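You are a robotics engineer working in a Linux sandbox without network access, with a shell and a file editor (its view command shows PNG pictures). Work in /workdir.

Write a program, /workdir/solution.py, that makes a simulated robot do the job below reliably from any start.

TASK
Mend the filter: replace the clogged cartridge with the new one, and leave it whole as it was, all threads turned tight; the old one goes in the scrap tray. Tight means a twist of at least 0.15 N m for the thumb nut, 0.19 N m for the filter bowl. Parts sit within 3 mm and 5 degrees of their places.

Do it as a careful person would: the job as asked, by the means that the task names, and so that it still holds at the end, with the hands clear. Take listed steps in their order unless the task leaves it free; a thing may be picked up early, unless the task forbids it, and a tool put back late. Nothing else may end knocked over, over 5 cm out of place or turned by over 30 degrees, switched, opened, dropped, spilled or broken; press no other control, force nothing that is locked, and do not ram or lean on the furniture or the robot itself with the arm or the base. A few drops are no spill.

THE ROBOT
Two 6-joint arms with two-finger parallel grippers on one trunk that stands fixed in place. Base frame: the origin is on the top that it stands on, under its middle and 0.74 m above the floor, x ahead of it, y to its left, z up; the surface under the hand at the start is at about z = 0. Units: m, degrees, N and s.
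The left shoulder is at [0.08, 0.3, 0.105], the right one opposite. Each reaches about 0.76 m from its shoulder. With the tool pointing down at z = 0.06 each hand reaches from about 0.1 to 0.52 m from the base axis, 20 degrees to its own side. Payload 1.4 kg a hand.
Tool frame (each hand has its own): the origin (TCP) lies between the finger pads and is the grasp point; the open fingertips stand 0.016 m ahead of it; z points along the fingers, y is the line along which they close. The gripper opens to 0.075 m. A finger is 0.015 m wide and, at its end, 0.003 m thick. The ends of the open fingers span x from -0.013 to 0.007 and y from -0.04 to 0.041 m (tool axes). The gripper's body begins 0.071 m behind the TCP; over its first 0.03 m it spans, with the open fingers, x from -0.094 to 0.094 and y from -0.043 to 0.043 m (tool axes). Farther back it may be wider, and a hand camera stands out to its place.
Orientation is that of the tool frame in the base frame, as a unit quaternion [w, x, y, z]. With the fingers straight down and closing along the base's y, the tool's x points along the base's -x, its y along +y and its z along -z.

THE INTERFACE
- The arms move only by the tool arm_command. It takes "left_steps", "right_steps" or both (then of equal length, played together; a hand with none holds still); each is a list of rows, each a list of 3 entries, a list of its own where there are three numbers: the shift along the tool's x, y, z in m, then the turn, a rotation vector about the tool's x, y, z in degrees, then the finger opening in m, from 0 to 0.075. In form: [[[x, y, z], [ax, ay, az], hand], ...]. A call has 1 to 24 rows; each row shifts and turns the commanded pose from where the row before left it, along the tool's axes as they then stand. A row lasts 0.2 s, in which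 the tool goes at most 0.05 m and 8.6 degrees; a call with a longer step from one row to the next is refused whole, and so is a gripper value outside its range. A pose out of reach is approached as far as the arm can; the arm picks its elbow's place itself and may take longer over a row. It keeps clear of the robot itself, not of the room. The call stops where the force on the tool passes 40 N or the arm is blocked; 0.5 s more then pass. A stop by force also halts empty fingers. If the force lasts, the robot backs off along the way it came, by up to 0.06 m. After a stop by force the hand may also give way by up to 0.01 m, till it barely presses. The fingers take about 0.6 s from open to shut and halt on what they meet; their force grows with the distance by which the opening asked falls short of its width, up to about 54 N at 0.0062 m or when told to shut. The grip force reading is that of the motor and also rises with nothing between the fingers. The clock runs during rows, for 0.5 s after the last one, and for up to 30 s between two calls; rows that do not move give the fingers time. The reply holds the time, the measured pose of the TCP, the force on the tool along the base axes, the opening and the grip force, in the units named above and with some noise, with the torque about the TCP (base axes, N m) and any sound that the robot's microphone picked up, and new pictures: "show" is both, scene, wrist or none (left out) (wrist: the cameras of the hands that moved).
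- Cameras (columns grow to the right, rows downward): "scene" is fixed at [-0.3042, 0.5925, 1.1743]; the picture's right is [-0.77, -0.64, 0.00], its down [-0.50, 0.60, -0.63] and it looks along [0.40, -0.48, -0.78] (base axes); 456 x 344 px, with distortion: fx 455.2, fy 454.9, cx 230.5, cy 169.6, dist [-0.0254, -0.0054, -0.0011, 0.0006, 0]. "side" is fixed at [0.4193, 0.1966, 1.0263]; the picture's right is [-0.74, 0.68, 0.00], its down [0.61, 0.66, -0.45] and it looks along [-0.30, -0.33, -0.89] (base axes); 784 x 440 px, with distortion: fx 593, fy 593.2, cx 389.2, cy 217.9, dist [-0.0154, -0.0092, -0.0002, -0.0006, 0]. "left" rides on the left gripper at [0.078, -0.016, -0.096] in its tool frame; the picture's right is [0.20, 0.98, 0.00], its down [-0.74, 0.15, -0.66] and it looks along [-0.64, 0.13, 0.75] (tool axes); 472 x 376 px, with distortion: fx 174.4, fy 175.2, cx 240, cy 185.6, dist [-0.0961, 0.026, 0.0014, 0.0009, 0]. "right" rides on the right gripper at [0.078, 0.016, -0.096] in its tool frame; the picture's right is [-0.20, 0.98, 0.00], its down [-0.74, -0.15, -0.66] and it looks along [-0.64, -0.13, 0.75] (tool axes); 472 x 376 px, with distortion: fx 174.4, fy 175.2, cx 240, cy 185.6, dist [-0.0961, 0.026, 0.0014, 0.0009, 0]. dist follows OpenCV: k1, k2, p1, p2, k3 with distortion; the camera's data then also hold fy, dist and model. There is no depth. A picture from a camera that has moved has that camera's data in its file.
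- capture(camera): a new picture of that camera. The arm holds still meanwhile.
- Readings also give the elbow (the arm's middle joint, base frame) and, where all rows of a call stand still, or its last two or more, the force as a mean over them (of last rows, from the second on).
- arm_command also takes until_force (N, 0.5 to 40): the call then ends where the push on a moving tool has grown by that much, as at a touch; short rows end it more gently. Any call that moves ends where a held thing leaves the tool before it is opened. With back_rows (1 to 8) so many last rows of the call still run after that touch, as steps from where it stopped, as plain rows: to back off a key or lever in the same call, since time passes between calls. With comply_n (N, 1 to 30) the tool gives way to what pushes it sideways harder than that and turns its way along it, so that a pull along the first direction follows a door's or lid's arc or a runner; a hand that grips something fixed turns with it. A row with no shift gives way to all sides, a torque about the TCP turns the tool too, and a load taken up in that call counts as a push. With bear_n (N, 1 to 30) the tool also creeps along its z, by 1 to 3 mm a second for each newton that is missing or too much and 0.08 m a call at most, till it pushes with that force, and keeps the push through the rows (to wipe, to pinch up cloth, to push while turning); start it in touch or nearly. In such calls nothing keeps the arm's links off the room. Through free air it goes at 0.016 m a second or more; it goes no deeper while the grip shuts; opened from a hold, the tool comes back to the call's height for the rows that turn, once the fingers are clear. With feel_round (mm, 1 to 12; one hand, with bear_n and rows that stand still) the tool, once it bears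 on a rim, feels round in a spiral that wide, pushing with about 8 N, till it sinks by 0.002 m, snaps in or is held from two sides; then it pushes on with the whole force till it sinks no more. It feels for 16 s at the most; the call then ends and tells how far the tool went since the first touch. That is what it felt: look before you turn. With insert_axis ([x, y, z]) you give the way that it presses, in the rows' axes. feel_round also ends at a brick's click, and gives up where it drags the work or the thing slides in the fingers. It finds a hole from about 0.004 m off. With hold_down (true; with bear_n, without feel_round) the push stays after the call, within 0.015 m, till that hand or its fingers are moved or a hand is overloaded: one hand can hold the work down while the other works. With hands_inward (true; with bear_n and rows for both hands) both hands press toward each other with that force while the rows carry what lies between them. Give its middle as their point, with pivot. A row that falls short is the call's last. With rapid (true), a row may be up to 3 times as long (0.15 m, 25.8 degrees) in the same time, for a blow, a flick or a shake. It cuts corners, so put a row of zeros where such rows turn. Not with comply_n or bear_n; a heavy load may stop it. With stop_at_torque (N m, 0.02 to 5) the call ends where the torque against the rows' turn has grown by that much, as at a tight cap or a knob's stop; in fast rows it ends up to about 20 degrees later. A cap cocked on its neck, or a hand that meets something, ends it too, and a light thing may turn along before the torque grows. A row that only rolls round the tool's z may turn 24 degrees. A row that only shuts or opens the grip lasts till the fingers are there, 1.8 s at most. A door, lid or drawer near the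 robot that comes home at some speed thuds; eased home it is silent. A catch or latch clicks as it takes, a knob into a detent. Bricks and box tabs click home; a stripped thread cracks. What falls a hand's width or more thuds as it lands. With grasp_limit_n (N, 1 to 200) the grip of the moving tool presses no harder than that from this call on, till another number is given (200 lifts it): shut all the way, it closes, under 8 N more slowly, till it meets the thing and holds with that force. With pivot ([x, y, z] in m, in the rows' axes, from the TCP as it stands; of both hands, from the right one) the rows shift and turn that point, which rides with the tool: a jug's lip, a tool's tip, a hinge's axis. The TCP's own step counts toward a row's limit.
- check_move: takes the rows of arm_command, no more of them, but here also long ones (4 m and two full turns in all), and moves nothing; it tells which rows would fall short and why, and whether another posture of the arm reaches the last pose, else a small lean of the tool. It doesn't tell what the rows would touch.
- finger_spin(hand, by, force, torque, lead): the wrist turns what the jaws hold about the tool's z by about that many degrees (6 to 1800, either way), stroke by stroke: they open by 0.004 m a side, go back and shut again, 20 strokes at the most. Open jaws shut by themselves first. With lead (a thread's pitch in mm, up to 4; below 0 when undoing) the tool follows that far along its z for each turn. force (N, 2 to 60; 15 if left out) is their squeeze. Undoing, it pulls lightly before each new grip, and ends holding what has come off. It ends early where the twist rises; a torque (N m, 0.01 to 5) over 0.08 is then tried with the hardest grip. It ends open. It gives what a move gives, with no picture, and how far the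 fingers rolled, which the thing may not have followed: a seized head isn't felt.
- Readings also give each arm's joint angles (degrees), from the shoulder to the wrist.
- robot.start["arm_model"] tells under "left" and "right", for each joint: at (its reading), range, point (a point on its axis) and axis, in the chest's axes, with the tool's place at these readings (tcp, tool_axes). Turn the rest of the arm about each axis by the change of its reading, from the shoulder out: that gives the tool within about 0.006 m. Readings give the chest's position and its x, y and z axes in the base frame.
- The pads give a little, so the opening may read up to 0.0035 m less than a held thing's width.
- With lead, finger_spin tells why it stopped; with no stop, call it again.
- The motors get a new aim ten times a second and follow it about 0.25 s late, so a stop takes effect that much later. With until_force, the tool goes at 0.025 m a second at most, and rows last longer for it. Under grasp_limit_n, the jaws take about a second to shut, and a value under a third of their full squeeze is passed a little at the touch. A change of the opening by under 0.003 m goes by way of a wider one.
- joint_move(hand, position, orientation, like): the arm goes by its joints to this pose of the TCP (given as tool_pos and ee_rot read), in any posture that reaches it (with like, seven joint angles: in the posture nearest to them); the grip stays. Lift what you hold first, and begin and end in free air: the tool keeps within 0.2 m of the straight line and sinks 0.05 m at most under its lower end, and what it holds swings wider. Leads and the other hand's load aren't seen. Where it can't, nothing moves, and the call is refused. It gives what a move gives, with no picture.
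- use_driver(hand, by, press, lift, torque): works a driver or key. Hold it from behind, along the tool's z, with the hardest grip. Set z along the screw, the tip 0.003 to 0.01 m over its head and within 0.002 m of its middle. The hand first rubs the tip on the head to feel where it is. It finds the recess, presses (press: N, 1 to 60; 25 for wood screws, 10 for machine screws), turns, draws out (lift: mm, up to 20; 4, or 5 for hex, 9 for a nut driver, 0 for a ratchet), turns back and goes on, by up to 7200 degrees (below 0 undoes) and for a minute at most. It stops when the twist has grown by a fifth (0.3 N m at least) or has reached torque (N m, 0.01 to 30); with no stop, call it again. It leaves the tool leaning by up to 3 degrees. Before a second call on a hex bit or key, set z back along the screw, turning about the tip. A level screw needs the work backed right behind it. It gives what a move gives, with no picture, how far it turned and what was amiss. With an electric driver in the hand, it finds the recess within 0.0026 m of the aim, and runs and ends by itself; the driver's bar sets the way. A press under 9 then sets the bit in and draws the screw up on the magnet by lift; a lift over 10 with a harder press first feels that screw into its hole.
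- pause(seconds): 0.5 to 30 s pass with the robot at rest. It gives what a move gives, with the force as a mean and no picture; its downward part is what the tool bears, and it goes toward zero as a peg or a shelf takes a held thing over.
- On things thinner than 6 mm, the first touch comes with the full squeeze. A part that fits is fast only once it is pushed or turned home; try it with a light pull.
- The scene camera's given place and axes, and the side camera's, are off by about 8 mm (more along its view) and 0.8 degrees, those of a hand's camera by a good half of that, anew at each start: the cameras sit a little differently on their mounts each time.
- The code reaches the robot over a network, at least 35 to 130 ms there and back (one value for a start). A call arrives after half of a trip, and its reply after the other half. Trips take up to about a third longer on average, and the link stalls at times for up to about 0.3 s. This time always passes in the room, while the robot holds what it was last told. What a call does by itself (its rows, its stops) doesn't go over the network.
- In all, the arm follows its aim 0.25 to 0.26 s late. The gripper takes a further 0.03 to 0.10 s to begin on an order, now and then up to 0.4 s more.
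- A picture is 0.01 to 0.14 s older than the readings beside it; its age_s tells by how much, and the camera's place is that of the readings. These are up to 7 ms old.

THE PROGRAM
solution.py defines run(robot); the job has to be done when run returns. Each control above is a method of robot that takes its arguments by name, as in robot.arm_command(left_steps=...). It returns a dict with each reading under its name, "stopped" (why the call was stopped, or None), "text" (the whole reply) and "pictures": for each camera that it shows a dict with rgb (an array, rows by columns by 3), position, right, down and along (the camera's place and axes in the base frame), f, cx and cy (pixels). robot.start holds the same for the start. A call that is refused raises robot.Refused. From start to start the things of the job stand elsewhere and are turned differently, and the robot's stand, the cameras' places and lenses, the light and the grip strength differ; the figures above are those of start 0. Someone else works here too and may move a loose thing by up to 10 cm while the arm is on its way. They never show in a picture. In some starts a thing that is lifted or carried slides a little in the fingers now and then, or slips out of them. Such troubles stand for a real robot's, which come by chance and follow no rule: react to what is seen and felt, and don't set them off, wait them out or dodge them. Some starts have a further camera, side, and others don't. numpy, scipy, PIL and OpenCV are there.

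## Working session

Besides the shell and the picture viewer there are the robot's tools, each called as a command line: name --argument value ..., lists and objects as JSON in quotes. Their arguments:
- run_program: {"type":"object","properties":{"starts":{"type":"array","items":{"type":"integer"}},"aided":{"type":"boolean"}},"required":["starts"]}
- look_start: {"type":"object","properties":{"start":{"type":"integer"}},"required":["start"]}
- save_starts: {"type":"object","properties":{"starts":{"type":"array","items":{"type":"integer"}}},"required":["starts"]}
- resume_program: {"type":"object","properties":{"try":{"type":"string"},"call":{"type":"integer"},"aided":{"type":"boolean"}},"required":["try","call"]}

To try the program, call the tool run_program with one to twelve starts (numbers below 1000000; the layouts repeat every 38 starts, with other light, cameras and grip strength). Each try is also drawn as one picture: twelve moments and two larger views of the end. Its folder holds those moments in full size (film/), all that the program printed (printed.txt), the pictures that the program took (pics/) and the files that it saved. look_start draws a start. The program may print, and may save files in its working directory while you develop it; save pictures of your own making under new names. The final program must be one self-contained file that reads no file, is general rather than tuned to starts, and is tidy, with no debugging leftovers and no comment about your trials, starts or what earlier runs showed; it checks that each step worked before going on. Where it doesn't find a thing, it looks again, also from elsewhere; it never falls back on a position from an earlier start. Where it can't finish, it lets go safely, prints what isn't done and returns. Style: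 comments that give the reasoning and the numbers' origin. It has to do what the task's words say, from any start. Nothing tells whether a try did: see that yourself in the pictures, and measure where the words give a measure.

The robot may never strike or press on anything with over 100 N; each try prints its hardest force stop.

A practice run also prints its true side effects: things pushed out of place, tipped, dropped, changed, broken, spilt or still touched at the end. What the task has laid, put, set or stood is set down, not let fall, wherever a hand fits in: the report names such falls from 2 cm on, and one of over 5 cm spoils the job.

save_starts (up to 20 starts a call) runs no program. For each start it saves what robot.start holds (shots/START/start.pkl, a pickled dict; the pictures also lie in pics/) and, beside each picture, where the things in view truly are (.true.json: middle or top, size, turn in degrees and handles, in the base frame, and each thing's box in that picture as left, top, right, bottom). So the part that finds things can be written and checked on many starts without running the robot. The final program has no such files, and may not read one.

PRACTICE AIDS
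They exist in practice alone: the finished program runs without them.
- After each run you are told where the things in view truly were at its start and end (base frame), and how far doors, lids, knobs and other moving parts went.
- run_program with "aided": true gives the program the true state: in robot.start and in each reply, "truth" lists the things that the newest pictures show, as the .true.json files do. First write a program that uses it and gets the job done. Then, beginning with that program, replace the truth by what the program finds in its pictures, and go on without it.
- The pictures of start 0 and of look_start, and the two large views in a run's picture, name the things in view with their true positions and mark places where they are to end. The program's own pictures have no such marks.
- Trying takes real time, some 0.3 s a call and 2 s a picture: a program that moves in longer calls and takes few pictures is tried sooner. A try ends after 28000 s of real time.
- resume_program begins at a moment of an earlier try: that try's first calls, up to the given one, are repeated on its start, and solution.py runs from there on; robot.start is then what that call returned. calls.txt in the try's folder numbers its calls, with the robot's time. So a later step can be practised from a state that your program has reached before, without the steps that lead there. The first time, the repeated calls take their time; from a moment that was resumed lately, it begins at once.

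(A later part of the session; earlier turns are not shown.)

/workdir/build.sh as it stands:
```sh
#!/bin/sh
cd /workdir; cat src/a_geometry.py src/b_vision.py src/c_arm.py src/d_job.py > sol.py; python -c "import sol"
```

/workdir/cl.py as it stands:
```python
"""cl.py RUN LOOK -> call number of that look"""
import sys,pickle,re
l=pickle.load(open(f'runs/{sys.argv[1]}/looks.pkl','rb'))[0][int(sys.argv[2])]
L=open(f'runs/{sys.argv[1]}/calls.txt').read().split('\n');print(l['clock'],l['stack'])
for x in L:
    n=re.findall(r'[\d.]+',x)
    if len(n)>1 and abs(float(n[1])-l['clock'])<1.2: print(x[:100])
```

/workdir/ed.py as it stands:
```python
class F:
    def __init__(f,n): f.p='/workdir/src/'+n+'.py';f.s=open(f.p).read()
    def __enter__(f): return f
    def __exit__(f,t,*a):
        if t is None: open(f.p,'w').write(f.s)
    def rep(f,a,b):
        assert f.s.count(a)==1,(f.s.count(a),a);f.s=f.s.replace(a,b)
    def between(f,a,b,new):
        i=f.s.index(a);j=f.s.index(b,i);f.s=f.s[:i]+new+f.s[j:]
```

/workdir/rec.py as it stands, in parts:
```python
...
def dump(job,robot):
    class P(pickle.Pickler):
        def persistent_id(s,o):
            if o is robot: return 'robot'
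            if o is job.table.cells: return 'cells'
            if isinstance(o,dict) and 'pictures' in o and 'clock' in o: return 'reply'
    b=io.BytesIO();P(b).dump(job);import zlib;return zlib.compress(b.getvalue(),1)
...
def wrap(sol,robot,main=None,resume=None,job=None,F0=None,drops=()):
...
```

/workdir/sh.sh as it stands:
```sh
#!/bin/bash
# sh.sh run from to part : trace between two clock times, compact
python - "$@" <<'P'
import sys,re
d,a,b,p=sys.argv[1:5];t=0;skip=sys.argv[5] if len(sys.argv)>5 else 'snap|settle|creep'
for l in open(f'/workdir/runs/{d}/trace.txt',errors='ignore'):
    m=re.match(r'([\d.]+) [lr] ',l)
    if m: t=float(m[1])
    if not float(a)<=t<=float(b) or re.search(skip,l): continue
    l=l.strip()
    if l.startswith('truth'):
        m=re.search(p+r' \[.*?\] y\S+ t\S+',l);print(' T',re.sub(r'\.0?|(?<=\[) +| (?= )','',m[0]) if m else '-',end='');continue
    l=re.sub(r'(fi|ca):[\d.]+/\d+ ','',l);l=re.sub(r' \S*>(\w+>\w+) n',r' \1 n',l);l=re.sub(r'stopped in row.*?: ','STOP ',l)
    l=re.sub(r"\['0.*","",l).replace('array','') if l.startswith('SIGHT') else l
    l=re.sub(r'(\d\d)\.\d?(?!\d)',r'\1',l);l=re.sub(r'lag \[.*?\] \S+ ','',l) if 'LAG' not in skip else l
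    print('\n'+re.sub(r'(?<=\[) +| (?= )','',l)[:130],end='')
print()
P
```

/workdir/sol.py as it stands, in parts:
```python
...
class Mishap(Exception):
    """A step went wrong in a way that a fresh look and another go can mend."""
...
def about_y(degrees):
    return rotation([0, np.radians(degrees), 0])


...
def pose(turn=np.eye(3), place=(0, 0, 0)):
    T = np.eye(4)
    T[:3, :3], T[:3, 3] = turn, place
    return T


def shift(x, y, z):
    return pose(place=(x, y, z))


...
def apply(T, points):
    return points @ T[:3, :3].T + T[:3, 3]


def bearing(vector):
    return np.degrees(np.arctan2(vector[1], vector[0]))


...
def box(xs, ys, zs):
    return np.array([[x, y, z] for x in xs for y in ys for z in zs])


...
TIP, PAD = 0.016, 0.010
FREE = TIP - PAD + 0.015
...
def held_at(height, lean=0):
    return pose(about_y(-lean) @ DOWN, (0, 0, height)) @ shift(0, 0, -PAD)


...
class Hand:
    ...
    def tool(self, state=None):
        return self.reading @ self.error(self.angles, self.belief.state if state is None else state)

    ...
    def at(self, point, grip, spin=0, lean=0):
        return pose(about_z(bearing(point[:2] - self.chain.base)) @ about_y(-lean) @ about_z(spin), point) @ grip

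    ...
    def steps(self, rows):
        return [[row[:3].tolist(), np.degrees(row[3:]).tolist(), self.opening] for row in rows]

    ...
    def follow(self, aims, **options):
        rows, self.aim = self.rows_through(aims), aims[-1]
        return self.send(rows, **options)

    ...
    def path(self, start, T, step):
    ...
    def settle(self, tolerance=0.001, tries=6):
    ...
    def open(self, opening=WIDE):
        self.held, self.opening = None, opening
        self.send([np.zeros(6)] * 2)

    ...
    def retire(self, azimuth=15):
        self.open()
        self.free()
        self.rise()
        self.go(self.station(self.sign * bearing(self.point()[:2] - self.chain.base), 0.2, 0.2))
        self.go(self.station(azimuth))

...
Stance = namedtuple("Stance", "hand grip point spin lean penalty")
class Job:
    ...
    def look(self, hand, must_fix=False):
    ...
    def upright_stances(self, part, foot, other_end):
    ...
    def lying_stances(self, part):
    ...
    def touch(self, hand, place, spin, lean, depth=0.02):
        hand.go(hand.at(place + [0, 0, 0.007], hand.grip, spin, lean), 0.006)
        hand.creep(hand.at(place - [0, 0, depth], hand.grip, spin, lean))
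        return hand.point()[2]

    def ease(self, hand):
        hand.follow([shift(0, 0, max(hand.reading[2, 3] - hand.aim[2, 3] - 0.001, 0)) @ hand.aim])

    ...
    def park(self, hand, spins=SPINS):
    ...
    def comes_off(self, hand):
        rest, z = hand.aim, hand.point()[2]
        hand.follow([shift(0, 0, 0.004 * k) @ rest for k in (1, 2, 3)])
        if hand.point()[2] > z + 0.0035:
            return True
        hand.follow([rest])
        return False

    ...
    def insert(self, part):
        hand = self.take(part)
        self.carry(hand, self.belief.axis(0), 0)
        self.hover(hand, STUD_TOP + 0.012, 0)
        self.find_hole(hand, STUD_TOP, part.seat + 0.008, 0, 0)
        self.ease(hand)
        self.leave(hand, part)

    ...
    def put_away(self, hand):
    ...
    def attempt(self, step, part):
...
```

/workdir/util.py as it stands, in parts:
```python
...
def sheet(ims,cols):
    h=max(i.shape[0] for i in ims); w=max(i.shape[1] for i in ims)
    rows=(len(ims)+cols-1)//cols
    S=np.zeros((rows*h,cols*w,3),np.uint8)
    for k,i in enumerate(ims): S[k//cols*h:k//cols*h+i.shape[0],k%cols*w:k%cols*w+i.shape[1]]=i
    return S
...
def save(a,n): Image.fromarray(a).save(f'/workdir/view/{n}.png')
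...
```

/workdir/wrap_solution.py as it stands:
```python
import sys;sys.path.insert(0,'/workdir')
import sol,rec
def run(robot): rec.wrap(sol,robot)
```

```bash
cd /workdir && grep -n "SIGHT thumb" runs/033_start53/trace.txt | cut -c1-170 | head -5; grep -A1 "LOOK 35 " runs/033_start60/trace.txt | cut -c1-250; python - <<'EOF'
import cv2,util
ims=[cv2.imread(f'runs/033_start60/look{k:03d}.png')[...,::-1] for k in (33,35,40)]+[cv2.imread(f'runs/033_start53/look{k:03d}.png')[...,::-1] for k in (19,20,21)]
util.save(util.sheet(ims,3),'ov')
EOF
grep "LOOK 19\|LOOK 20\|LOOK 21\|LOOK 18\|SIGHT thumb" runs/033_start53/trace.txt | cut -c1-120 | head
```

```text
293:   SIGHT thumb nut (array([113.9, 301. ,  -0.3]), 'up') ['0.82', '0.60', '0.53', '0.48', '0.40']
447:   SIGHT thumb nut (array([114.3, 299. ,  -0.2]), 'up') ['1.00', '0.81', '0.51', '0.60', '0.47', '0.41', '0.48', '0.27', '0.24']
453:   SIGHT thumb nut (array([113.6, 299.2,  -0.2]), 'up') ['0.90', '0.90', '0.59', '0.57', '0.49', '0.38']
458:   SIGHT thumb nut (array([113.6, 299.4,  -0.3]), 'up') ['0.96', '0.89', '0.58', '0.69', '0.42', '0.36']
557:   SIGHT thumb nut (array([114.2, 241.1,  -0.2]), 'up') ['0.96', '0.48', '0.65', '0.51', '0.36']
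   LOOK 35 fixed fi:0.74/238 p [-131.3  -52.9   -7.5]  
      truth new [ 1.  0. 52.] y87 t0.0 nut [-130.  -54.    0.] y172 t0.0 bowl [-137.   14.    0.] y-35 t0.0 old [-58. 284.   4.] y-36 t0.0
   LOOK 18 NOFIX fi:0.00/0 p [115.2 300.8  19. ]  
   SIGHT thumb nut (array([113.9, 301. ,  -0.3]), 'up') ['0.82', '0.60', '0.53', '0.48', '0.40']
   LOOK 19 fixed fi:0.88/313 p [ -0.7  -0.1 140.4]  
   LOOK 20 fixed fi:0.86/341 p [ -0.3   0.9 104.6]  
   LOOK 21 fixed fi:0.86/307 fi:0.78/46 p [  0.6   0.2 134. ] held [ 3.8  0.  38.6 -8.4]
   SIGHT thumb nut (array([114.3, 299. ,  -0.2]), 'up') ['1.00', '0.81', '0.51', '0.60', '0.47', '0.41', '0.48', '0.27',
   SIGHT thumb nut (array([113.6, 299.2,  -0.2]), 'up') ['0.90', '0.90', '0.59', '0.57', '0.49', '0.38']
   SIGHT thumb nut (array([113.6, 299.4,  -0.3]), 'up') ['0.96', '0.89', '0.58', '0.69', '0.42', '0.36']
   SIGHT thumb nut (array([114.2, 241.1,  -0.2]), 'up') ['0.96', '0.48', '0.65', '0.51', '0.36']
   SIGHT thumb nut (array([115.5, 243.4,  -0.1]), 'up') ['1.00', '1.00', '0.37', '0.52', '0.60', '0.48', '0.34', '0.32',
```

View /workdir/view/ov.png

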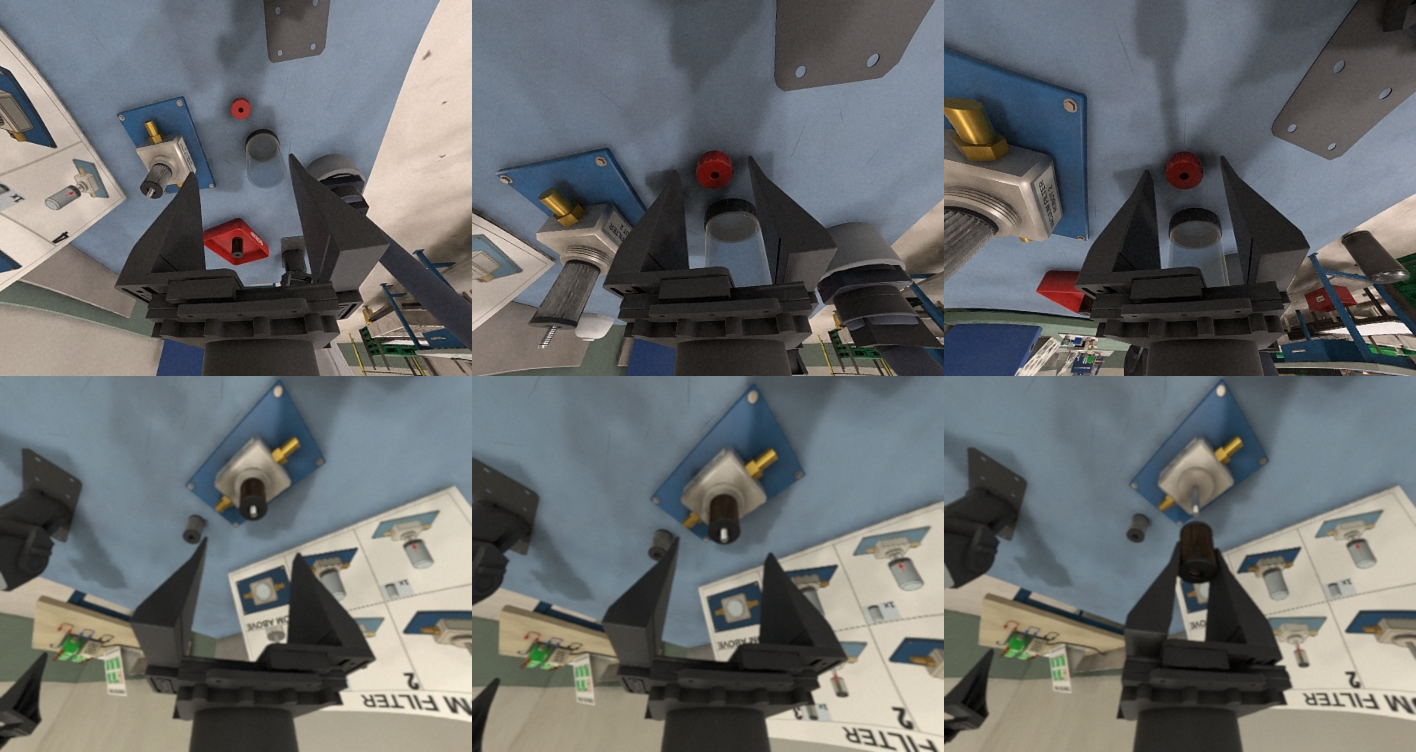

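```bash
cd /workdir && cat > e34.py <<'EOF'
from ed import F
with F('a_geometry') as f:
    f.rep('''box((-0.03, 0.007), (-outer - 0.008, outer + 0.008), [-0.01]),''','''box((-0.03, 0.007), (-outer - 0.008, 0, outer + 0.008), [-0.01]),''')
    f.rep('''box((-0.06, 0.007), (-outer - 0.025, outer + 0.025), [-0.048]),''','''box((-0.06, 0.007), (-outer - 0.025, 0, outer + 0.025), [-0.048]),''')
    f.rep('''        self.pose, self.level = None, seat
''','''        self.flip = pose(about_y(180), (0, 0, height))
        self.pose, self.level, self.top_known = None, seat, thread is not None
''')
with F('c_arm') as f:
    f.rep('''            pressed += self.reading[2, 3] - self.aim[2, 3]
            if pressed > 0.008 or''','''            if pressed > 0.007 or''')
    f.rep('''-0.02, 0.02)])
''','''-0.02, 0.02)])
            pressed += self.reading[2, 3] - self.aim[2, 3]
''')
    f.rep('''    def shut(self, part):''','''    def ease(self):
        self.follow([shift(0, 0, np.clip(self.reading[2, 3] - self.aim[2, 3] - 0.001, 0, 0.045)) @ self.aim])

    def tip(self, lean):
        load, turn = self.load(), held_at(0, lean)[:3, :3]
        solid = apply(load, self.held.solid) @ turn.T
        self.grip = pose(turn, -np.r_[solid.mean(0)[:2], solid[:, 2].min()])
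        self.slant = self.grip @ load

    def shut(self, part):''')
with F('d_job') as f:
    f.between('    def ease(self, hand):','    def set_down','')
    f.s=f.s.replace('self.ease(hand)','hand.ease()')
    f.rep('''        return max([(1.2, None)] + found, key=lambda f: f[0])
''','''        score, T = max([(1.2, None)] + found, key=lambda f: f[0])
        top = part.pose[:3, 2] if part.top_known and part.pose is not None else (0, 0, 1)
        return score, (T if T is None or part.clear or T[:3, 2] @ top > -0.5 else T @ part.flip)
''')
    f.rep('''tight = max(0.025 - to_any, 0) * 1000''','''tight = max(0.025 - to_any, 0) * 1000 + max(0.003 - to_any, 0) * 3000''')
    f.between('    def lying_stances','    def close_in','''    def tipping_stances(self, part):
        if part.pose[2, 2] < -0.5:
            foot = (part.pose @ part.flip)[:3, 3]
            return [stance for stance in self.upright_stances(part, foot, foot) if stance.lean == self.TIPPED]
        stances, slack = [], (part.opening - part.width) / 2
        asides = [(0, 0)] + [(sign * (slack + more), price) for more, price in ((-0.003, 3), (0.003, 12))
                             for sign in (1, -1)]
        for hand, T, (aside, price) in product(self.hands, [part.pose, part.pose @ part.flip][:2 - part.top_known],
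                                               asides):
            point = apply(T, np.array([0, 0, part.hold])) + aside * np.cross([0, 0, 1], T[:3, 2])
            point[2] -= FREE + max(part.radius - TIP, 0)
            heading = bearing(T[:3, 2]) - bearing(point[:2] - hand.chain.base)
            for spin, tipped in ((heading, -self.TIPPED), (heading + 180, self.TIPPED)):
                spin = (spin + 180) % 360 - 180
                stances += [Stance(hand, held_at(FREE, lean), point, spin, lean, penalty + price)
                            for lean, penalty in ((tipped, 20), (0, 0 if part is self.old else 40)) if abs(spin) < 110]
        return stances

''')
    f.rep('self.lying_stances(part)','self.tipping_stances(part)')
    f.rep('''        foot = hand.at(np.r_[target[:2]''','''        if hand.point()[2] > point[2] + 0.005:
            self.failed.append(stance)
            return False
        foot = hand.at(np.r_[target[:2]''')
    f.rep('''            hand.slant = inv(foot) @ part.pose
''','''            hand.slant = inv(foot) @ part.pose
            hand.slant[1, 3] = 0
''')
    f.between('                load = hand.load()\n','                self.park(hand)\n','                hand.tip(-stance.lean)\n')
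    f.rep('''        self.look(hand)
        self.touch(hand, place, spin, 0)
        hand.ease()
''','''        hand.settle(0.002)
        self.look(hand)
        self.touch(hand, place, spin, 0)
        hand.ease()
        part.pose = hand.tool() @ hand.load()
''')
    f.rep('''        if self.comes_off(hand):
            raise Mishap(f"the {part.name} did not catch''','''        if self.comes_off(hand):
            if not part.top_known:
                hand.slant, hand.taken, part.top_known = part.flip, hand.taken @ part.flip, True
            raise Mishap(f"the {part.name} did not catch''')
    f.rep('''            hand.ease()
            if not self.comes_off(hand):''','''            if not self.comes_off(hand):''')
    f.rep('''        here = hand.point()
        if hand.held and self.put_away(hand):''','''        hand.ease()
        here = hand.point()
        if hand.held and self.put_away(hand):''')
    f.rep('''            part.level = None
            self.search''','''            part.level, part.top_known = None, part.clear
            self.search''')
    f.rep('''                if hand.held:
                    self.put_away(hand)''','''                hand.ease()
                if hand.held:
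                    self.put_away(hand)''')
EOF
python e34.py && ./build.sh && awk 'length>120' sol.py; python cl.py 033_start61 44; python cl.py 033_start51 57; cat solution.py; ls *.py | tr '\n' ' '
```

```text
569.1 screw_on>carry
429 568.3 s arm_command
430 569.1 s arm_command
820.3 screw_on>take>pick>close_in
566 819.5 s arm_command
567 820.3 s arm_command
import sys;sys.path.insert(0,'/workdir')
import sol,rec
def run(robot): rec.wrap(sol,robot,drops=[['put:fil','ins:new'],['put:thu','scr:fil'],['scr:clo','scr:thu']])
ba0.py cl.py col.py col2.py dev.py dims.py drop_solution.py e33.py e34.py ea.py ea2.py ea3.py ea4.py ed.py efit.py efit2.py fba.py fing.py kin.py map.py mot.py old15.py ov.py q1.py q10.py q11.py q12.py q2.py q3.py q4.py q5.py q6.py q7.py q8.py q9.py rec.py sol.py solution.py t1.py t2.py t3.py t4.py t5.py t6.py t7.py t8.py util.py vis.py vis0.py wrap_solution.py 
```

```bash
cd /workdir && python cl.py 033_start61 41; cat > res.sh <<'EOF'
#!/bin/bash
# res.sh RUN LOOK 'python statements with j'
cat > solution.py <<P
import sys;sys.path.insert(0,'/workdir')
import sol,rec
def main(j):
    for p,q in zip(j.parts,sol.Job(j.robot).parts):
        for k,v in vars(q).items():
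            if k not in('pose','level','top_known') or not hasattr(p,k): setattr(p,k,v)
    $3
    while j.steps:
        j.attempt(*j.steps[0][1:]);del j.steps[0]
        if ${4:-0}: break
    j.active.retire()
def run(robot):
    robot.start.setdefault('arm_model',__import__('pickle').load(open('/workdir/am.pkl','rb')))
    rec.wrap(sol,robot,main,resume=('$1',$2))
P
python cl.py $1 $2
EOF
chmod +x res.sh; ls shots | head -3; python - <<'EOF'
import pickle,glob
s=pickle.load(open(sorted(glob.glob('shots/*/start.pkl'))[0],'rb'));pickle.dump(s['arm_model'],open('am.pkl','wb'))
EOF
./res.sh 033_start61 41 'j.nut.top_known=False' 1
```

```text
553.4 screw_on>take>pick>close_in
418 552.6 s arm_command
419 553.4 s arm_command
0
1
10
553.4 screw_on>take>pick>close_in
418 552.6 s arm_command
419 553.4 s arm_command
```

resume_program --try "033_start61" --call 419 --aided true

```text
start 61: the program ran to its end; ended at 939 s after 258 calls; force stops 0; side effects: none; picture: runs/034_start61/film.png
truly, at the start (base frame, m): cartridge middle [0.242, -0.241, 0.022], turned 34.0 degrees; thumb nut middle [0.27, 0.0, 0.103], turned -90.0 degrees; filter bowl middle [0.27, 0.0, 0.084], turned -90.0 degrees; clogged cartridge middle [0.27, 0.0, 0.074], turned -90.0 degrees; scrap top [0.249, 0.254, 0.004], turned -97.0 degrees; scrap tray middle [0.249, 0.254, 0.018], turned -97.0 degrees; leaflet middle [0.599, 0.12, 0.133], turned -92.0 degrees; dust mask middle [0.65, 0.5, 0.032], turned -70.0 degrees
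truly, at the end (base frame, m): cartridge middle [0.271, 0.0, 0.074], turned 11.0 degrees; thumb nut middle [0.27, 0.0, 0.103], turned 150.0 degrees; filter bowl middle [0.131, -0.074, 0.042], turned -51.0 degrees; clogged cartridge middle [0.245, 0.238, 0.026], turned -53.0 degrees; scrap top [0.249, 0.254, 0.004], turned -97.0 degrees; scrap tray middle [0.249, 0.254, 0.018], turned -97.0 degrees
the thumb nut did not catch the thread. @609
the right arm was held back. @677
cpu 14 clock 939 looks 27
```

```bash
cd /workdir && ./sh.sh 034_start61 625 800 nut 'snap|settle|creep|travel|rise|hover|LAG_' | cut -c1-130 | head -90
```

```text
625 r touch>go n3 p [-11 -160 6.6] sp31 lag [2.1 -1.1 -0.5] 0.0 F [-1 1 1] tz -0.03 op 25 49
632 r set_down>ease n1 p [-14 -159 -2.9] sp30 lag [-0.7 -0.2 1.6] -0.1 F [0 -2 1] tz 0.00 op 25 49
634 r set_down>open n2 p [-13 -158 -3.2] sp30 lag [0.6 1. 1.4] -0.0 F [-1 -2 2] tz 0.02 op 56 0
635 r set_down>go n3 p [-13 -159 14] sp30 lag [0.1 0.1 -5. ] -0.1 F [0 0 -1] tz 0.03 op 56 0
LOOK 9 fixed p [-12 -160 13]
SIGHT thumb nut (([-15, -162, 13]), 'lying 156') 
WAY right [-15 -162 -11] sp30 lean 40 True
CHOSE screw_on>take>pick thumb nut right room [73 47]
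640 r pick>open n2 p [-18 -170 142] sp30 lag [-0.3 2. -2.1] 0.1 F [0 0 0] tz 0.02 op 74 0
LOOK 10 fixed p [-16 -163 138]
SIGHT thumb nut (([-14, -162, 13]), 'lying 130') ['1.00', '1.00', '0.39', '0.36', '0.74', '0.49']
644 r close_in>go n6 p [-11 -159 12] sp31 lag [2.6 2.8 -0.7] -0.2 F [3 0 4] tz -0.02 op 74 0
646 r close_in>open n2 p [-13 -159 11] sp31 lag [1.4 2.8 -2.4] -0.1 F [1 1 0] tz 0.03 op 55 0
LOOK 11 fixed p [-12 -160 10]
SIGHT thumb nut (([-14, -161, 13]), 'lying -127') 
649 r close_in>go n2 p [-14 -160 -9.8] sp30 lag [0.1 1. -1.3] 0.1 F [-1 -2 4] tz -0.03 op 55 0
LOOK 12 fixed p [-14 -160 -9.5]
SIGHT thumb nut (([-14, -160, 13]), 'lying -175') 
651 r close_in>go n1 p [-14 -160 -10] sp30 lag [0.1 0.9 1.4] 0.1 F [-4 -2 3] tz 0.04 op 55 0
654 r close_in>shut n2 p [-12 -159 -10 ] sp31 lag [1.7 1. 1.5] -0.0 F [-2 0 4] tz -0.06 op 25 49
655 r close_in>go n4 p [-16 -161 24] sp30 lag [-1.2 -0.7 -5.1] 0.3 F [2 0 -2] tz 0.06 op 25 49
WAY right [-13 -159 0. ] sp-30 lean -40 True
CHOSE screw_on>take>pick>park thumb nut right room [118 25]
LOOK 13 fixed p [-10 -150 139] held [-4.8 -0.1 23 39] T nut [-17 -163 135] y171 t180
LOOK 14 fixed p [-12 -159 135] held [-4.9 -0.1 24 39] T nut [-18 -164 142] y111 t127
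665 r set_down>go n9 p [-10 -159 19] sp-28 lag [3.3 0.1 -5.2] -0.4 F [-5 -1 0] tz 0.09 op 25 50
LOOK 15 fixed p [-12 -160 21] held [-4.9 -0.1 24 40 ] T nut [-12 -160 31] y98 t101
669 r touch>go n3 p [-19 -163 17 ] sp-29 lag [-5.7 -3.2 9.7] 0.6 F [0 0 1] tz 0.01 op 25 50
671 r set_down>ease n1 p [-16 -160 16] sp-29 lag [-3. -0.7 2.7] 0.3 F [0 -1 -2] tz 0.10 op 25 49
672 r set_down>open n2 p [-15 -159 16] sp-29 lag [-2. 0.1 2.6] 0.2 F [0 0 -1] tz 0.04 op 56 0
673 r set_down>go n2 p [-12 -160 17] sp-29 lag [0.9 -0.3 -1.2] -0.1 F [0 0 -3] tz 0.06 op 56 0
LOOK 16 fixed p [-12 -159 17 ] T nut [16 -156 0] y78 t0
SIGHT thumb nut (([15, -156, 0. ]), 'up') 
>>> Another go: the right arm was held back.
677 r recover>ease n1 p [-11 -157 82] sp-27 lag [0. 0. -0.1] -0.0 F [1 1 0] tz 0.01 op 56 0
678 r recover>open n2 p [-11 -157 82] sp-27 lag [0. 0. -0.1] -0.0 F [1 0 -1] tz 0.05 op 56 0
LOOK 17 fixed p [-14 -159 141] T nut [16 -156 0] y78 t0
682 r approach>open n2 p [-15 -158 142] sp-21 lag [-2.6 -2.3 2.9] 0.5 F [1 2 0] tz 0.01 op 74 0
LOOK 18 fixed p [1.4 1.4 137] T nut [16 -156 0] y78 t0
LEVEL thumb nut None ['0.02', '0.02']
SIGHT thumb nut (([16, -156 , -0.2]), 'up') 
SIGHT thumb nut (([15, -155, -0.2]), 'up') 
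WAY right [16 -156 -11] sp30 lean 0 True
CHOSE screw_on>take>pick thumb nut right room [126 28]
694 r pick>open n2 p [1.4 1.3 137] sp-0 lag [0.1 -0.2 -0.2] 0.3 F [0 1 -1] tz 0.03 op 74 0
LOOK 19 fixed p [7.4 -163 143] T nut [16 -156 0] y78 t0
SIGHT thumb nut (([16 , -155, -0.3]), 'up') ['1.00', '0.84', '0.43', '0.57', '0.60', '0.48']
702 r close_in>go n6 p [4.9 -170 20] sp31 lag [-10 -14 5.8] 0.4 F [0 0 2] tz 0.01 op 74 0
703 r close_in>open n2 p [4.2 -172 18] sp31 lag [-11 -15 3.7] 0.2 F [-1 0 0] tz -0.02 op 56 0
LOOK 20 fixed p [4.4 -172 17] T nut [16 -156 0] y78 t0
SIGHT thumb nut (([15, -157, -0.5]), 'up') 
706 r close_in>go n2 p [5.4 -171 -1.3] sp31 lag [-9.8 -13 6.3] -0.0 F [0 -1 0] tz -0.02 op 56 0
LOOK 21 fixed p [15 -159 -9. ] T nut [16 -156 0] y78 t0
SIGHT thumb nut (([15, -157, -0.6]), 'up') 
710 r close_in>go n1 p [14 -158 -10] sp30 lag [-1. -1.1 0.2] 0.3 F [2 0 0] tz 0.03 op 56 0
712 r close_in>shut n2 p [13 -157 -11] sp30 lag [-2.1 -0.3 -0.3] 0.2 F [0 0 1] tz -0.01 op 25 49
713 r close_in>go n4 p [13 -157 28] sp30 lag [-1.7 -0.5 -1.3] -0.0 F [-1 0 -1] tz 0.01 op 25 49
LOOK 22 fixed p [15 -153 136] held [-4.8 -0.3 25 2.6] T nut [14 -155 141] y78 t0
LOOK 23 fixed p [-3.1 3.9 140] held [-4.8 -0.7 25 2.5] T nut [-1 3 145] y170 t2
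LOOK 24 fixed p [-0.5 -1. 118] held [-4.6 -0.5 25 2.4] T nut [1 -1 123] y170 t2
LOOK 25 fixed p [0.6 -0.6 117 ] held [-4.6 -0.5 25 2.3] T nut [2 -1 122] y170 t2
735 r touch>go n2 p [-0.7 -4.6 110] sp100 lag [1.1 -0.3 -3. ] 0.0 F [1 3 -2] tz -0.03 op 25 49
743 r touch>go n3 p [1.6 -1.1 113] sp100 lag [1.6 -1.2 0.6] 0.0 F [-1 -2 -2] tz -0.03 op 25 48
758 r screw_on>roll n24 p [0.3 0.7 101] sp-100 lag [-1.4 2.2 4.4] -0.2 F [4 6 6] tz 0.08 op 25 49
759 r screw_on>ease n1 p [0.1 0.3 101] sp-100 lag [-1.5 1.9 0.8] -0.2 F [0 -1 -1] tz 0.04 op 25 48
760 r screw_on>comes_off n3 p [-0.4 -0.2 102 ] sp-100 lag [-1.9 1.6 -11] -0.2 F [-5 -7 -8] tz -0.01 op 25 49
761 r screw_on>comes_off n1 p [0.5 0.3 101] sp-100 lag [-1.1 1.9 0.7] -0.2 F [2 2 6] tz 0.01 op 25 49
762 r screw_on>open n2 p [0.1 0.4 101] sp-100 lag [-1.6 2.1 0.7] -0.3 F [2 3 2] tz 0.03 op 44 0
765 r screw_on>roll n12 p [1.8 3. 100] sp100 lag [0.8 3.5 -1.7] 0.1 F [1 2 2] tz -0.04 op 44 0
766 r regrip>go n1 p [0.1 3.5 99] sp100 lag [-0. 3.6 -1.8] -0.3 F [-1 -2 -1] tz -0.01 op 44 0
768 r regrip>shut n2 p [-0.7 -0.9 101] sp100 lag [-0.7 -0.9 -0.2] -0.1 F [-2 0 1] tz 0.00 op 25 50
774 r screw_on>roll n21 p [0.3 -0.4 102] sp-74 lag [0.1 -0.2 1.5] -0.8 F [1 2 0] tz 0.08 op 25 50
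775 r screw_on>open n2 p [0.1 -0.8 101 ] sp-74 lag [-0.1 -0.7 -0. ] -0.7 F [0 1 1] tz 0.03 op 43 0
778 r screw_on>roll n11 p [0.6 -0.5 100] sp100 lag [0.7 -0.5 -0.8] 0.0 F [3 6 3] tz -0.04 op 43 0
779 r regrip>go n1 p [0.2 -1.5 99] sp100 lag [0.4 -1.4 -1.5] -0.1 F [0 0 0] tz 0.01 op 43 0
781 r regrip>shut n2 p [-0.8 -0.4 101] sp100 lag [-0.7 -0.4 0. ] -0.0 F [0 -1 0] tz 0.03 op 25 46
786 r screw_on>roll n21 p [-0.1 0.4 102] sp-75 lag [-0.3 0.3 2. ] -0.6 F [6 4 4] tz 0.08 op 25 46
787 r screw_on>open n2 p [-0.3 0.7 102] sp-75 lag [-0.5 0.7 1.7] -0.5 F [2 1 0] tz 0.04 op 43 0
790 r screw_on>roll n11 p [0.2 1.6 102] sp100 lag [0.2 1.6 1.5] 0.3 F [1 2 1] tz -0.07 op 43 0
791 r regrip>go n1 p [0.2 1.7 102 ] sp100 lag [0.3 1.7 1.4] 0.2 F [1 2 1] tz 0.00 op 43 0
793 r regrip>shut n2 p [0.6 -1.2 100] sp100 lag [0.5 -1.2 -0.5] 0.1 F [0 0 0] tz 0.02 op 25 50
```

```bash
cd /workdir && grep "LOOK.*held" runs/034_start61/trace.txt | cut -c1-200; grep "close_in>shut" runs/034_start61/trace.txt | cut -c1-150;  python - <<'EOF'
import pickle,numpy as np,sol
np.set_printoptions(suppress=True,precision=1)
L=pickle.load(open('runs/034_start61/looks.pkl','rb'))[0]
for k,l in enumerate(L):
    if l['held']: print(k,sol.inv(l['grip0'])[:3,3]*1000,sol.inv(l['grip'])[:3,3]*1000)
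EOF
```

```text
   LOOK 3 fixed fi:0.87/316 fi:0.97/33 p [  62.1 -145.2  135.1] held [-1.  -0.2 20.4  0.2]
   LOOK 4 fixed fi:0.75/325 fi:1.00/34 p [  1.2   2.6 134.6] held [-0.9 -0.3 22.1  0.1]
   LOOK 5 fixed fi:0.75/338 fi:1.00/35 p [  0.1  -0.  116.8] held [-0.9 -0.2 22.2  0. ]
   LOOK 6 fixed fi:0.86/298 fi:1.00/34 p [  2.5   3.4 143.3] held [ 0.  -0.1 20.8  0.2]
   LOOK 7 fixed fi:0.93/115 fi:0.61/34 fi:0.97/34 fi:0.93/34 fi:0.95/33 fi:0.13/46 fi:0.13/46 p [ -16.3 -156.3  139.2] held [-1.4 -0.2 22.5 -2.1]
   LOOK 8 fixed fi:0.95/112 fi:1.00/33 p [ -13.6 -159.8   24.5] held [-1.4 -0.4 22.6 -2.1]
   LOOK 13 fixed fi:0.89/184 fi:0.92/34 p [ -10.2 -150.5  139.6] held [-4.8 -0.1 23.9 39.6]
   LOOK 14 fixed fi:0.87/209 fi:0.96/34 p [ -12.4 -159.4  135.3] held [-4.9 -0.1 24.3 39.7]
   LOOK 15 fixed fi:0.81/427 fi:0.79/34 p [ -12.3 -160.1   21.4] held [-4.9 -0.1 24.3 40. ]
   LOOK 22 fixed fi:0.87/139 fi:0.66/34 fi:0.99/34 fi:0.99/33 fi:0.99/33 fi:0.14/45 fi:0.13/44 p [  15.1 -153.6  136.1] held [-4.8 -0.3 25.1  2.6]
   LOOK 23 fixed fi:0.76/304 fi:0.99/34 p [ -3.1   3.9 140.1] held [-4.8 -0.7 25.1  2.5]
   LOOK 24 fixed fi:0.75/317 fi:1.00/33 p [ -0.5  -1.  118.2] held [-4.6 -0.5 25.1  2.4]
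   LOOK 25 fixed fi:0.73/324 fi:1.00/33 p [  0.6  -0.6 117. ] held [-4.6 -0.5 25.2  2.3]
568.1 r screw_on>take>pick>close_in>shut n2 p [  61.  -146.   -12.1] sp-0 lag [-0.7 -0.4 -0.5] 0.0 F [-1  0  0] tz 0.03 op 25.4 49  
654.2 r screw_on>take>pick>close_in>shut n2 p [ -12.8 -159.7  -10. ] sp31 lag [1.7 1.  1.5] -0.0 F [-2  0  4] tz -0.06 op 25.0 49  
712.4 r screw_on>take>pick>close_in>shut n2 p [  13.2 -157.7  -11.4] sp30 lag [-2.1 -0.3 -0.3] 0.2 F [0 0 1] tz -0.01 op 25.4 49  
3 [-0.9 -0.  19.7] [-1.  -0.2 20.4]
4 [-1.  -0.2 20.4] [-0.9 -0.3 22.1]
5 [-0.9 -0.3 22.1] [-0.9 -0.2 22.2]
6 [ 0.3  0.  20.4] [ 0.  -0.1 20.8]
7 [ 0.  -0.1 20.8] [-1.4 -0.2 22.5]
8 [-1.4 -0.2 22.5] [-1.4 -0.4 22.6]
13 [-4.9  0.  23.1] [-4.8 -0.1 23.9]
14 [-4.8 -0.1 23.9] [-4.9 -0.1 24.3]
15 [-4.9 -0.1 24.3] [-4.9 -0.1 24.3]
22 [-1.4 -0.  20.3] [-4.8 -0.3 25.1]
23 [-4.8 -0.3 25.1] [-4.8 -0.7 25.1]
24 [-4.8 -0.7 25.1] [-4.6 -0.5 25.1]
25 [-4.6 -0.5 25.1] [-4.6 -0.5 25.2]
```

```bash
cd /workdir && ./res.sh 033_start51 57 'pass' 1
```

```text
820.3 screw_on>take>pick>close_in
566 819.5 s arm_command
567 820.3 s arm_command
```

resume_program --try "033_start51" --call 567 --aided true

```text
start 51: the program ran to its end; ended at 1034 s after 145 calls; force stops 0; side effects: none; picture: runs/035_start51/film.png
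truly, at the start (base frame, m): cartridge middle [0.244, -0.188, 0.022], turned 156.0 degrees; thumb nut middle [0.27, 0.0, 0.103], turned -90.0 degrees; filter bowl middle [0.27, 0.0, 0.084], turned -90.0 degrees; clogged cartridge middle [0.27, 0.0, 0.074], turned -90.0 degrees; scrap top [0.241, 0.279, 0.004], turned -113.0 degrees; scrap tray middle [0.241, 0.279, 0.018], turned -113.0 degrees; leaflet middle [0.511, -0.01, 0.133], turned -89.0 degrees; dust mask middle [0.65, 0.5, 0.032], turned -70.0 degrees
truly, at the end (base frame, m): cartridge middle [0.269, 0.0, 0.074], turned 140.0 degrees; thumb nut middle [0.27, 0.0, 0.103], turned 140.0 degrees; filter bowl middle [0.27, 0.0, 0.084], turned 113.0 degrees; clogged cartridge middle [0.223, 0.269, 0.026], turned -46.0 degrees; scrap top [0.229, 0.284, 0.004], turned -112.0 degrees; scrap tray middle [0.229, 0.284, 0.018], turned -112.0 degrees
cpu 11 clock 1034 looks 19
```

```bash
cd /workdir && cp sol.py bak/sol_036.py && cp sol.py solution.py
```

```text
(no output)
```

run_program --starts '[1000,1001,1002,1003,1004,1005,1006,1007,1008,1009,1010,1011]'

```text
start 1000: the program ran to its end; ended at 834 s after 579 calls; force stops 0; side effects: none; picture: runs/036_start1000/film.png
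truly, at the start (base frame, m): cartridge middle [0.271, 0.021, 0.022], turned 77.0 degrees; thumb nut middle [0.332, 0.163, 0.103], turned -135.0 degrees; filter bowl middle [0.332, 0.163, 0.084], turned -135.0 degrees; clogged cartridge middle [0.332, 0.163, 0.074], turned -135.0 degrees; scrap top [0.458, 0.418, 0.004], turned -157.0 degrees; scrap tray middle [0.458, 0.418, 0.018], turned -157.0 degrees; leaflet middle [0.5, -0.039, 0.133], turned -123.0 degrees
truly, at the end (base frame, m): cartridge middle [0.333, 0.163, 0.074], turned 14.0 degrees; thumb nut middle [0.332, 0.163, 0.103], turned -113.0 degrees; filter bowl middle [0.332, 0.163, 0.084], turned -15.0 degrees; clogged cartridge middle [0.459, 0.419, 0.026], turned -91.0 degrees; scrap top [0.458, 0.418, 0.004], turned -157.0 degrees; scrap tray middle [0.458, 0.418, 0.018], turned -157.0 degrees
The filter is mended.

start 1001: the program ran to its end; ended at 837 s after 586 calls; force stops 0; side effects: none; picture: runs/036_start1001/film.png
truly, at the start (base frame, m): cartridge middle [0.244, -0.188, 0.022], turned 156.0 degrees; thumb nut middle [0.27, 0.0, 0.103], turned -90.0 degrees; filter bowl middle [0.27, 0.0, 0.084], turned -90.0 degrees; clogged cartridge middle [0.27, 0.0, 0.074], turned -90.0 degrees; scrap top [0.241, 0.279, 0.004], turned -113.0 degrees; scrap tray middle [0.241, 0.279, 0.018], turned -113.0 degrees; leaflet middle [0.511, -0.01, 0.133], turned -89.0 degrees; dust mask middle [0.65, 0.5, 0.032], turned -70.0 degrees
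truly, at the end (base frame, m): cartridge middle [0.27, 0.0, 0.074], turned -180.0 degrees; thumb nut middle [0.27, 0.0, 0.103], turned -67.0 degrees; filter bowl middle [0.27, 0.0, 0.084], turned 25.0 degrees; clogged cartridge middle [0.234, 0.269, 0.026], turned -41.0 degrees; scrap top [0.241, 0.279, 0.004], turned -113.0 degrees; scrap tray middle [0.241, 0.279, 0.018], turned -113.0 degrees
Another go: the thumb nut left the fingers.
The filter is mended.

start 1002: the program ran to its end; ended at 832 s after 567 calls; force stops 0; side effects: none; picture: runs/036_start1002/film.png
truly, at the start (base frame, m): cartridge middle [0.321, -0.244, 0.022], turned 154.0 degrees; thumb nut middle [0.22, -0.05, 0.103], turned -90.0 degrees; filter bowl middle [0.22, -0.05, 0.084], turned -90.0 degrees; clogged cartridge middle [0.22, -0.05, 0.074], turned -90.0 degrees; scrap top [0.177, 0.145, 0.004], turned -96.0 degrees; scrap tray middle [0.177, 0.145, 0.018], turned -96.0 degrees; leaflet middle [0.444, 0.09, 0.133], turned -85.0 degrees; dust mask middle [0.6, 0.45, 0.032], turned -70.0 degrees
truly, at the end (base frame, m): cartridge middle [0.22, -0.051, 0.074], turned -161.0 degrees; thumb nut middle [0.22, -0.05, 0.103], turned -56.0 degrees; filter bowl middle [0.22, -0.05, 0.084], turned 29.0 degrees; clogged cartridge middle [0.178, 0.164, 0.026], turned -74.0 degrees; scrap top [0.177, 0.145, 0.004], turned -96.0 degrees; scrap tray middle [0.177, 0.145, 0.018], turned -96.0 degrees
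The filter is mended.

start 1003: the program ran to its end; ended at 806 s after 563 calls; force stops 0; side effects: none; picture: runs/036_start1003/film.png
truly, at the start (base frame, m): cartridge middle [0.269, -0.13, 0.022], turned -21.0 degrees; thumb nut middle [0.27, 0.0, 0.103], turned -90.0 degrees; filter bowl middle [0.27, 0.0, 0.084], turned -90.0 degrees; clogged cartridge middle [0.27, 0.0, 0.074], turned -90.0 degrees; scrap top [0.22, 0.228, 0.004], turned -60.0 degrees; scrap tray middle [0.22, 0.228, 0.018], turned -60.0 degrees; leaflet middle [0.543, -0.008, 0.133], turned -100.0 degrees; dust mask middle [0.65, 0.5, 0.032], turned -70.0 degrees
truly, at the end (base frame, m): cartridge middle [0.269, 0.0, 0.074], turned -65.0 degrees; thumb nut middle [0.27, 0.0, 0.103], turned -73.0 degrees; filter bowl middle [0.27, 0.0, 0.084], turned 25.0 degrees; clogged cartridge middle [0.221, 0.229, 0.026], turned -29.0 degrees; scrap top [0.22, 0.228, 0.004], turned -60.0 degrees; scrap tray middle [0.22, 0.228, 0.018], turned -60.0 degrees
The filter is mended.

start 1004: the program ran to its end; ended at 849 s after 578 calls; force stops 0; side effects: none; picture: runs/036_start1004/film.png
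truly, at the start (base frame, m): cartridge middle [0.241, -0.305, 0.022], turned 44.0 degrees; thumb nut middle [0.27, -0.1, 0.103], turned -90.0 degrees; filter bowl middle [0.27, -0.1, 0.084], turned -90.0 degrees; clogged cartridge middle [0.27, -0.1, 0.074], turned -90.0 degrees; scrap top [0.19, 0.117, 0.004], turned -125.0 degrees; leaflet middle [0.546, -0.218, 0.133], turned -74.0 degrees; dust mask middle [0.65, 0.4, 0.032], turned -70.0 degrees; scrap tray middle [0.19, 0.117, 0.018], turned -125.0 degrees
truly, at the end (base frame, m): cartridge middle [0.27, -0.1, 0.074], turned 29.0 degrees; thumb nut middle [0.27, -0.1, 0.103], turned 111.0 degrees; filter bowl middle [0.27, -0.1, 0.084], turned 31.0 degrees; clogged cartridge middle [0.184, 0.108, 0.026], turned -61.0 degrees; scrap top [0.19, 0.118, 0.004], turned -125.0 degrees; leaflet middle [0.546, -0.218, 0.133], turned -74.0 degrees; scrap tray middle [0.19, 0.118, 0.018], turned -125.0 degrees
The filter is mended.

start 1005: the program ran to its end; ended at 854 s after 568 calls; force stops 0; side effects: none; picture: runs/036_start1005/film.png
truly, at the start (base frame, m): cartridge middle [0.272, -0.224, 0.022], turned -127.0 degrees; thumb nut middle [0.22, -0.05, 0.103], turned -90.0 degrees; filter bowl middle [0.22, -0.05, 0.084], turned -90.0 degrees; clogged cartridge middle [0.22, -0.05, 0.074], turned -90.0 degrees; scrap top [0.231, 0.216, 0.004], turned -104.0 degrees; leaflet middle [0.482, -0.135, 0.133], turned -76.0 degrees; scrap tray middle [0.231, 0.216, 0.018], turned -104.0 degrees; dust mask middle [0.6, 0.45, 0.032], turned -70.0 degrees
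truly, at the end (base frame, m): cartridge middle [0.22, -0.05, 0.074], turned -90.0 degrees; thumb nut middle [0.22, -0.05, 0.103], turned -62.0 degrees; filter bowl middle [0.22, -0.05, 0.084], turned 29.0 degrees; clogged cartridge middle [0.23, 0.219, 0.026], turned -50.0 degrees; scrap top [0.232, 0.216, 0.004], turned -104.0 degrees; scrap tray middle [0.232, 0.216, 0.018], turned -104.0 degrees; leaflet middle [0.482, -0.135, 0.133], turned -76.0 degrees
The filter is mended.

start 1006: the program ran to its end; ended at 809 s after 580 calls; force stops 0; side effects: none; picture: runs/036_start1006/film.png
truly, at the start (base frame, m): cartridge middle [0.19, 0.076, 0.022], turned -11.0 degrees; thumb nut middle [0.332, 0.163, 0.103], turned -135.0 degrees; filter bowl middle [0.332, 0.163, 0.084], turned -135.0 degrees; clogged cartridge middle [0.332, 0.163, 0.074], turned -135.0 degrees; scrap top [0.422, 0.394, 0.004], turned -115.0 degrees; scrap tray middle [0.422, 0.394, 0.018], turned -115.0 degrees; leaflet middle [0.519, 0.011, 0.133], turned -124.0 degrees
truly, at the end (base frame, m): cartridge middle [0.333, 0.163, 0.074], turned -6.0 degrees; thumb nut middle [0.332, 0.163, 0.103], turned -114.0 degrees; filter bowl middle [0.332, 0.163, 0.084], turned -14.0 degrees; clogged cartridge middle [0.419, 0.38, 0.026], turned -95.0 degrees; scrap top [0.422, 0.394, 0.004], turned -115.0 degrees; scrap tray middle [0.422, 0.394, 0.018], turned -115.0 degrees
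The filter is mended.

start 1007: the program ran to its end; ended at 810 s after 556 calls; force stops 0; side effects: none; picture: runs/036_start1007/film.png
truly, at the start (base frame, m): cartridge middle [0.187, -0.184, 0.022], turned 116.0 degrees; thumb nut middle [0.22, 0.0, 0.103], turned -90.0 degrees; filter bowl middle [0.22, 0.0, 0.084], turned -90.0 degrees; clogged cartridge middle [0.22, 0.0, 0.074], turned -90.0 degrees; scrap top [0.305, 0.201, 0.004], turned -63.0 degrees; scrap tray middle [0.305, 0.201, 0.018], turned -63.0 degrees; dust mask middle [0.6, 0.5, 0.032], turned -70.0 degrees; leaflet middle [0.566, 0.011, 0.133], turned -79.0 degrees
truly, at the end (base frame, m): cartridge middle [0.22, 0.0, 0.074], turned 76.0 degrees; thumb nut middle [0.22, 0.0, 0.103], turned -96.0 degrees; filter bowl middle [0.22, 0.0, 0.084], turned 29.0 degrees; clogged cartridge middle [0.301, 0.209, 0.026], turned -48.0 degrees; scrap top [0.305, 0.201, 0.004], turned -63.0 degrees; scrap tray middle [0.305, 0.201, 0.018], turned -63.0 degrees
The filter is mended.

start 1008: the program ran to its end; ended at 814 s after 550 calls; force stops 0; side effects: none; picture: runs/036_start1008/film.png
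truly, at the start (base frame, m): cartridge middle [0.341, -0.183, 0.022], turned -13.0 degrees; thumb nut middle [0.27, -0.05, 0.103], turned -90.0 degrees; filter bowl middle [0.27, -0.05, 0.084], turned -90.0 degrees; clogged cartridge middle [0.27, -0.05, 0.074], turned -90.0 degrees; scrap top [0.139, 0.11, 0.004], turned -73.0 degrees; leaflet middle [0.585, -0.124, 0.133], turned -105.0 degrees; dust mask middle [0.65, 0.45, 0.032], turned -70.0 degrees; scrap tray middle [0.139, 0.11, 0.018], turned -73.0 degrees
truly, at the end (base frame, m): cartridge middle [0.27, -0.05, 0.074], turned 16.0 degrees; thumb nut middle [0.27, -0.05, 0.103], turned -68.0 degrees; filter bowl middle [0.27, -0.05, 0.084], turned 25.0 degrees; clogged cartridge middle [0.14, 0.111, 0.026], turned -60.0 degrees; scrap top [0.139, 0.11, 0.004], turned -73.0 degrees; scrap tray middle [0.139, 0.11, 0.018], turned -73.0 degrees; leaflet middle [0.585, -0.124, 0.133], turned -105.0 degrees
The filter is mended.

start 1009: the program ran to its end; ended at 825 s after 549 calls; force stops 0; side effects: none; picture: runs/036_start1009/film.png
truly, at the start (base frame, m): cartridge middle [0.31, 0.092, 0.022], turned -130.0 degrees; thumb nut middle [0.22, 0.1, 0.103], turned -90.0 degrees; filter bowl middle [0.22, 0.1, 0.084], turned -90.0 degrees; clogged cartridge middle [0.22, 0.1, 0.074], turned -90.0 degrees; scrap top [0.225, 0.367, 0.004], turned -54.0 degrees; scrap tray middle [0.225, 0.367, 0.018], turned -54.0 degrees; leaflet middle [0.553, 0.105, 0.133], turned -83.0 degrees; dust mask middle [0.6, 0.6, 0.032], turned -70.0 degrees
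truly, at the end (base frame, m): cartridge middle [0.22, 0.1, 0.074], turned -82.0 degrees; thumb nut middle [0.22, 0.1, 0.103], turned -58.0 degrees; filter bowl middle [0.205, 0.596, 0.042], turned 104.0 degrees; clogged cartridge middle [0.23, 0.367, 0.026], turned -24.0 degrees; scrap top [0.225, 0.367, 0.004], turned -54.0 degrees; scrap tray middle [0.225, 0.367, 0.018], turned -54.0 degrees; leaflet middle [0.553, 0.105, 0.133], turned -83.0 degrees
Another go: the left arm was held back.
Another go: the left arm was held back.
Stopped: there is no room to put down the filter bowl. Not done: screw on the bowl.

start 1010: the program ran to its end; ended at 822 s after 570 calls; force stops 0; side effects: none; picture: runs/036_start1010/film.png
truly, at the start (base frame, m): cartridge middle [0.298, -0.382, 0.022], turned 23.0 degrees; thumb nut middle [0.27, -0.1, 0.103], turned -90.0 degrees; filter bowl middle [0.27, -0.1, 0.084], turned -90.0 degrees; clogged cartridge middle [0.27, -0.1, 0.074], turned -90.0 degrees; scrap top [0.212, 0.182, 0.004], turned -69.0 degrees; leaflet middle [0.495, -0.236, 0.133], turned -96.0 degrees; scrap tray middle [0.212, 0.182, 0.018], turned -69.0 degrees; dust mask middle [0.65, 0.4, 0.032], turned -70.0 degrees
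truly, at the end (base frame, m): cartridge middle [0.27, -0.1, 0.074], turned 86.0 degrees; thumb nut middle [0.27, -0.1, 0.103], turned 22.0 degrees; filter bowl middle [0.27, -0.1, 0.084], turned 37.0 degrees; clogged cartridge middle [0.216, 0.186, 0.026], turned -34.0 degrees; scrap top [0.213, 0.182, 0.004], turned -69.0 degrees; leaflet middle [0.495, -0.236, 0.133], turned -96.0 degrees; scrap tray middle [0.213, 0.182, 0.018], turned -69.0 degrees
The filter is mended.

start 1011: the program ran to its end; ended at 894 s after 621 calls; force stops 0; side effects: none; picture: runs/036_start1011/film.png
truly, at the start (base frame, m): cartridge middle [0.242, -0.241, 0.022], turned 34.0 degrees; thumb nut middle [0.27, 0.0, 0.103], turned -90.0 degrees; filter bowl middle [0.27, 0.0, 0.084], turned -90.0 degrees; clogged cartridge middle [0.27, 0.0, 0.074], turned -90.0 degrees; scrap top [0.249, 0.254, 0.004], turned -97.0 degrees; scrap tray middle [0.249, 0.254, 0.018], turned -97.0 degrees; leaflet middle [0.599, 0.12, 0.133], turned -92.0 degrees; dust mask middle [0.65, 0.5, 0.032], turned -70.0 degrees
truly, at the end (base frame, m): cartridge middle [0.27, -0.001, 0.074], turned 12.0 degrees; thumb nut middle [0.27, 0.0, 0.103], turned -59.0 degrees; filter bowl middle [0.27, 0.0, 0.084], turned 30.0 degrees; clogged cartridge middle [0.245, 0.239, 0.026], turned -61.0 degrees; scrap top [0.249, 0.254, 0.004], turned -97.0 degrees; scrap tray middle [0.249, 0.254, 0.018], turned -97.0 degrees
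The filter is mended.
```

```bash
cd /workdir && cp wrap_solution.py solution.py
```

```text
(no output)
```

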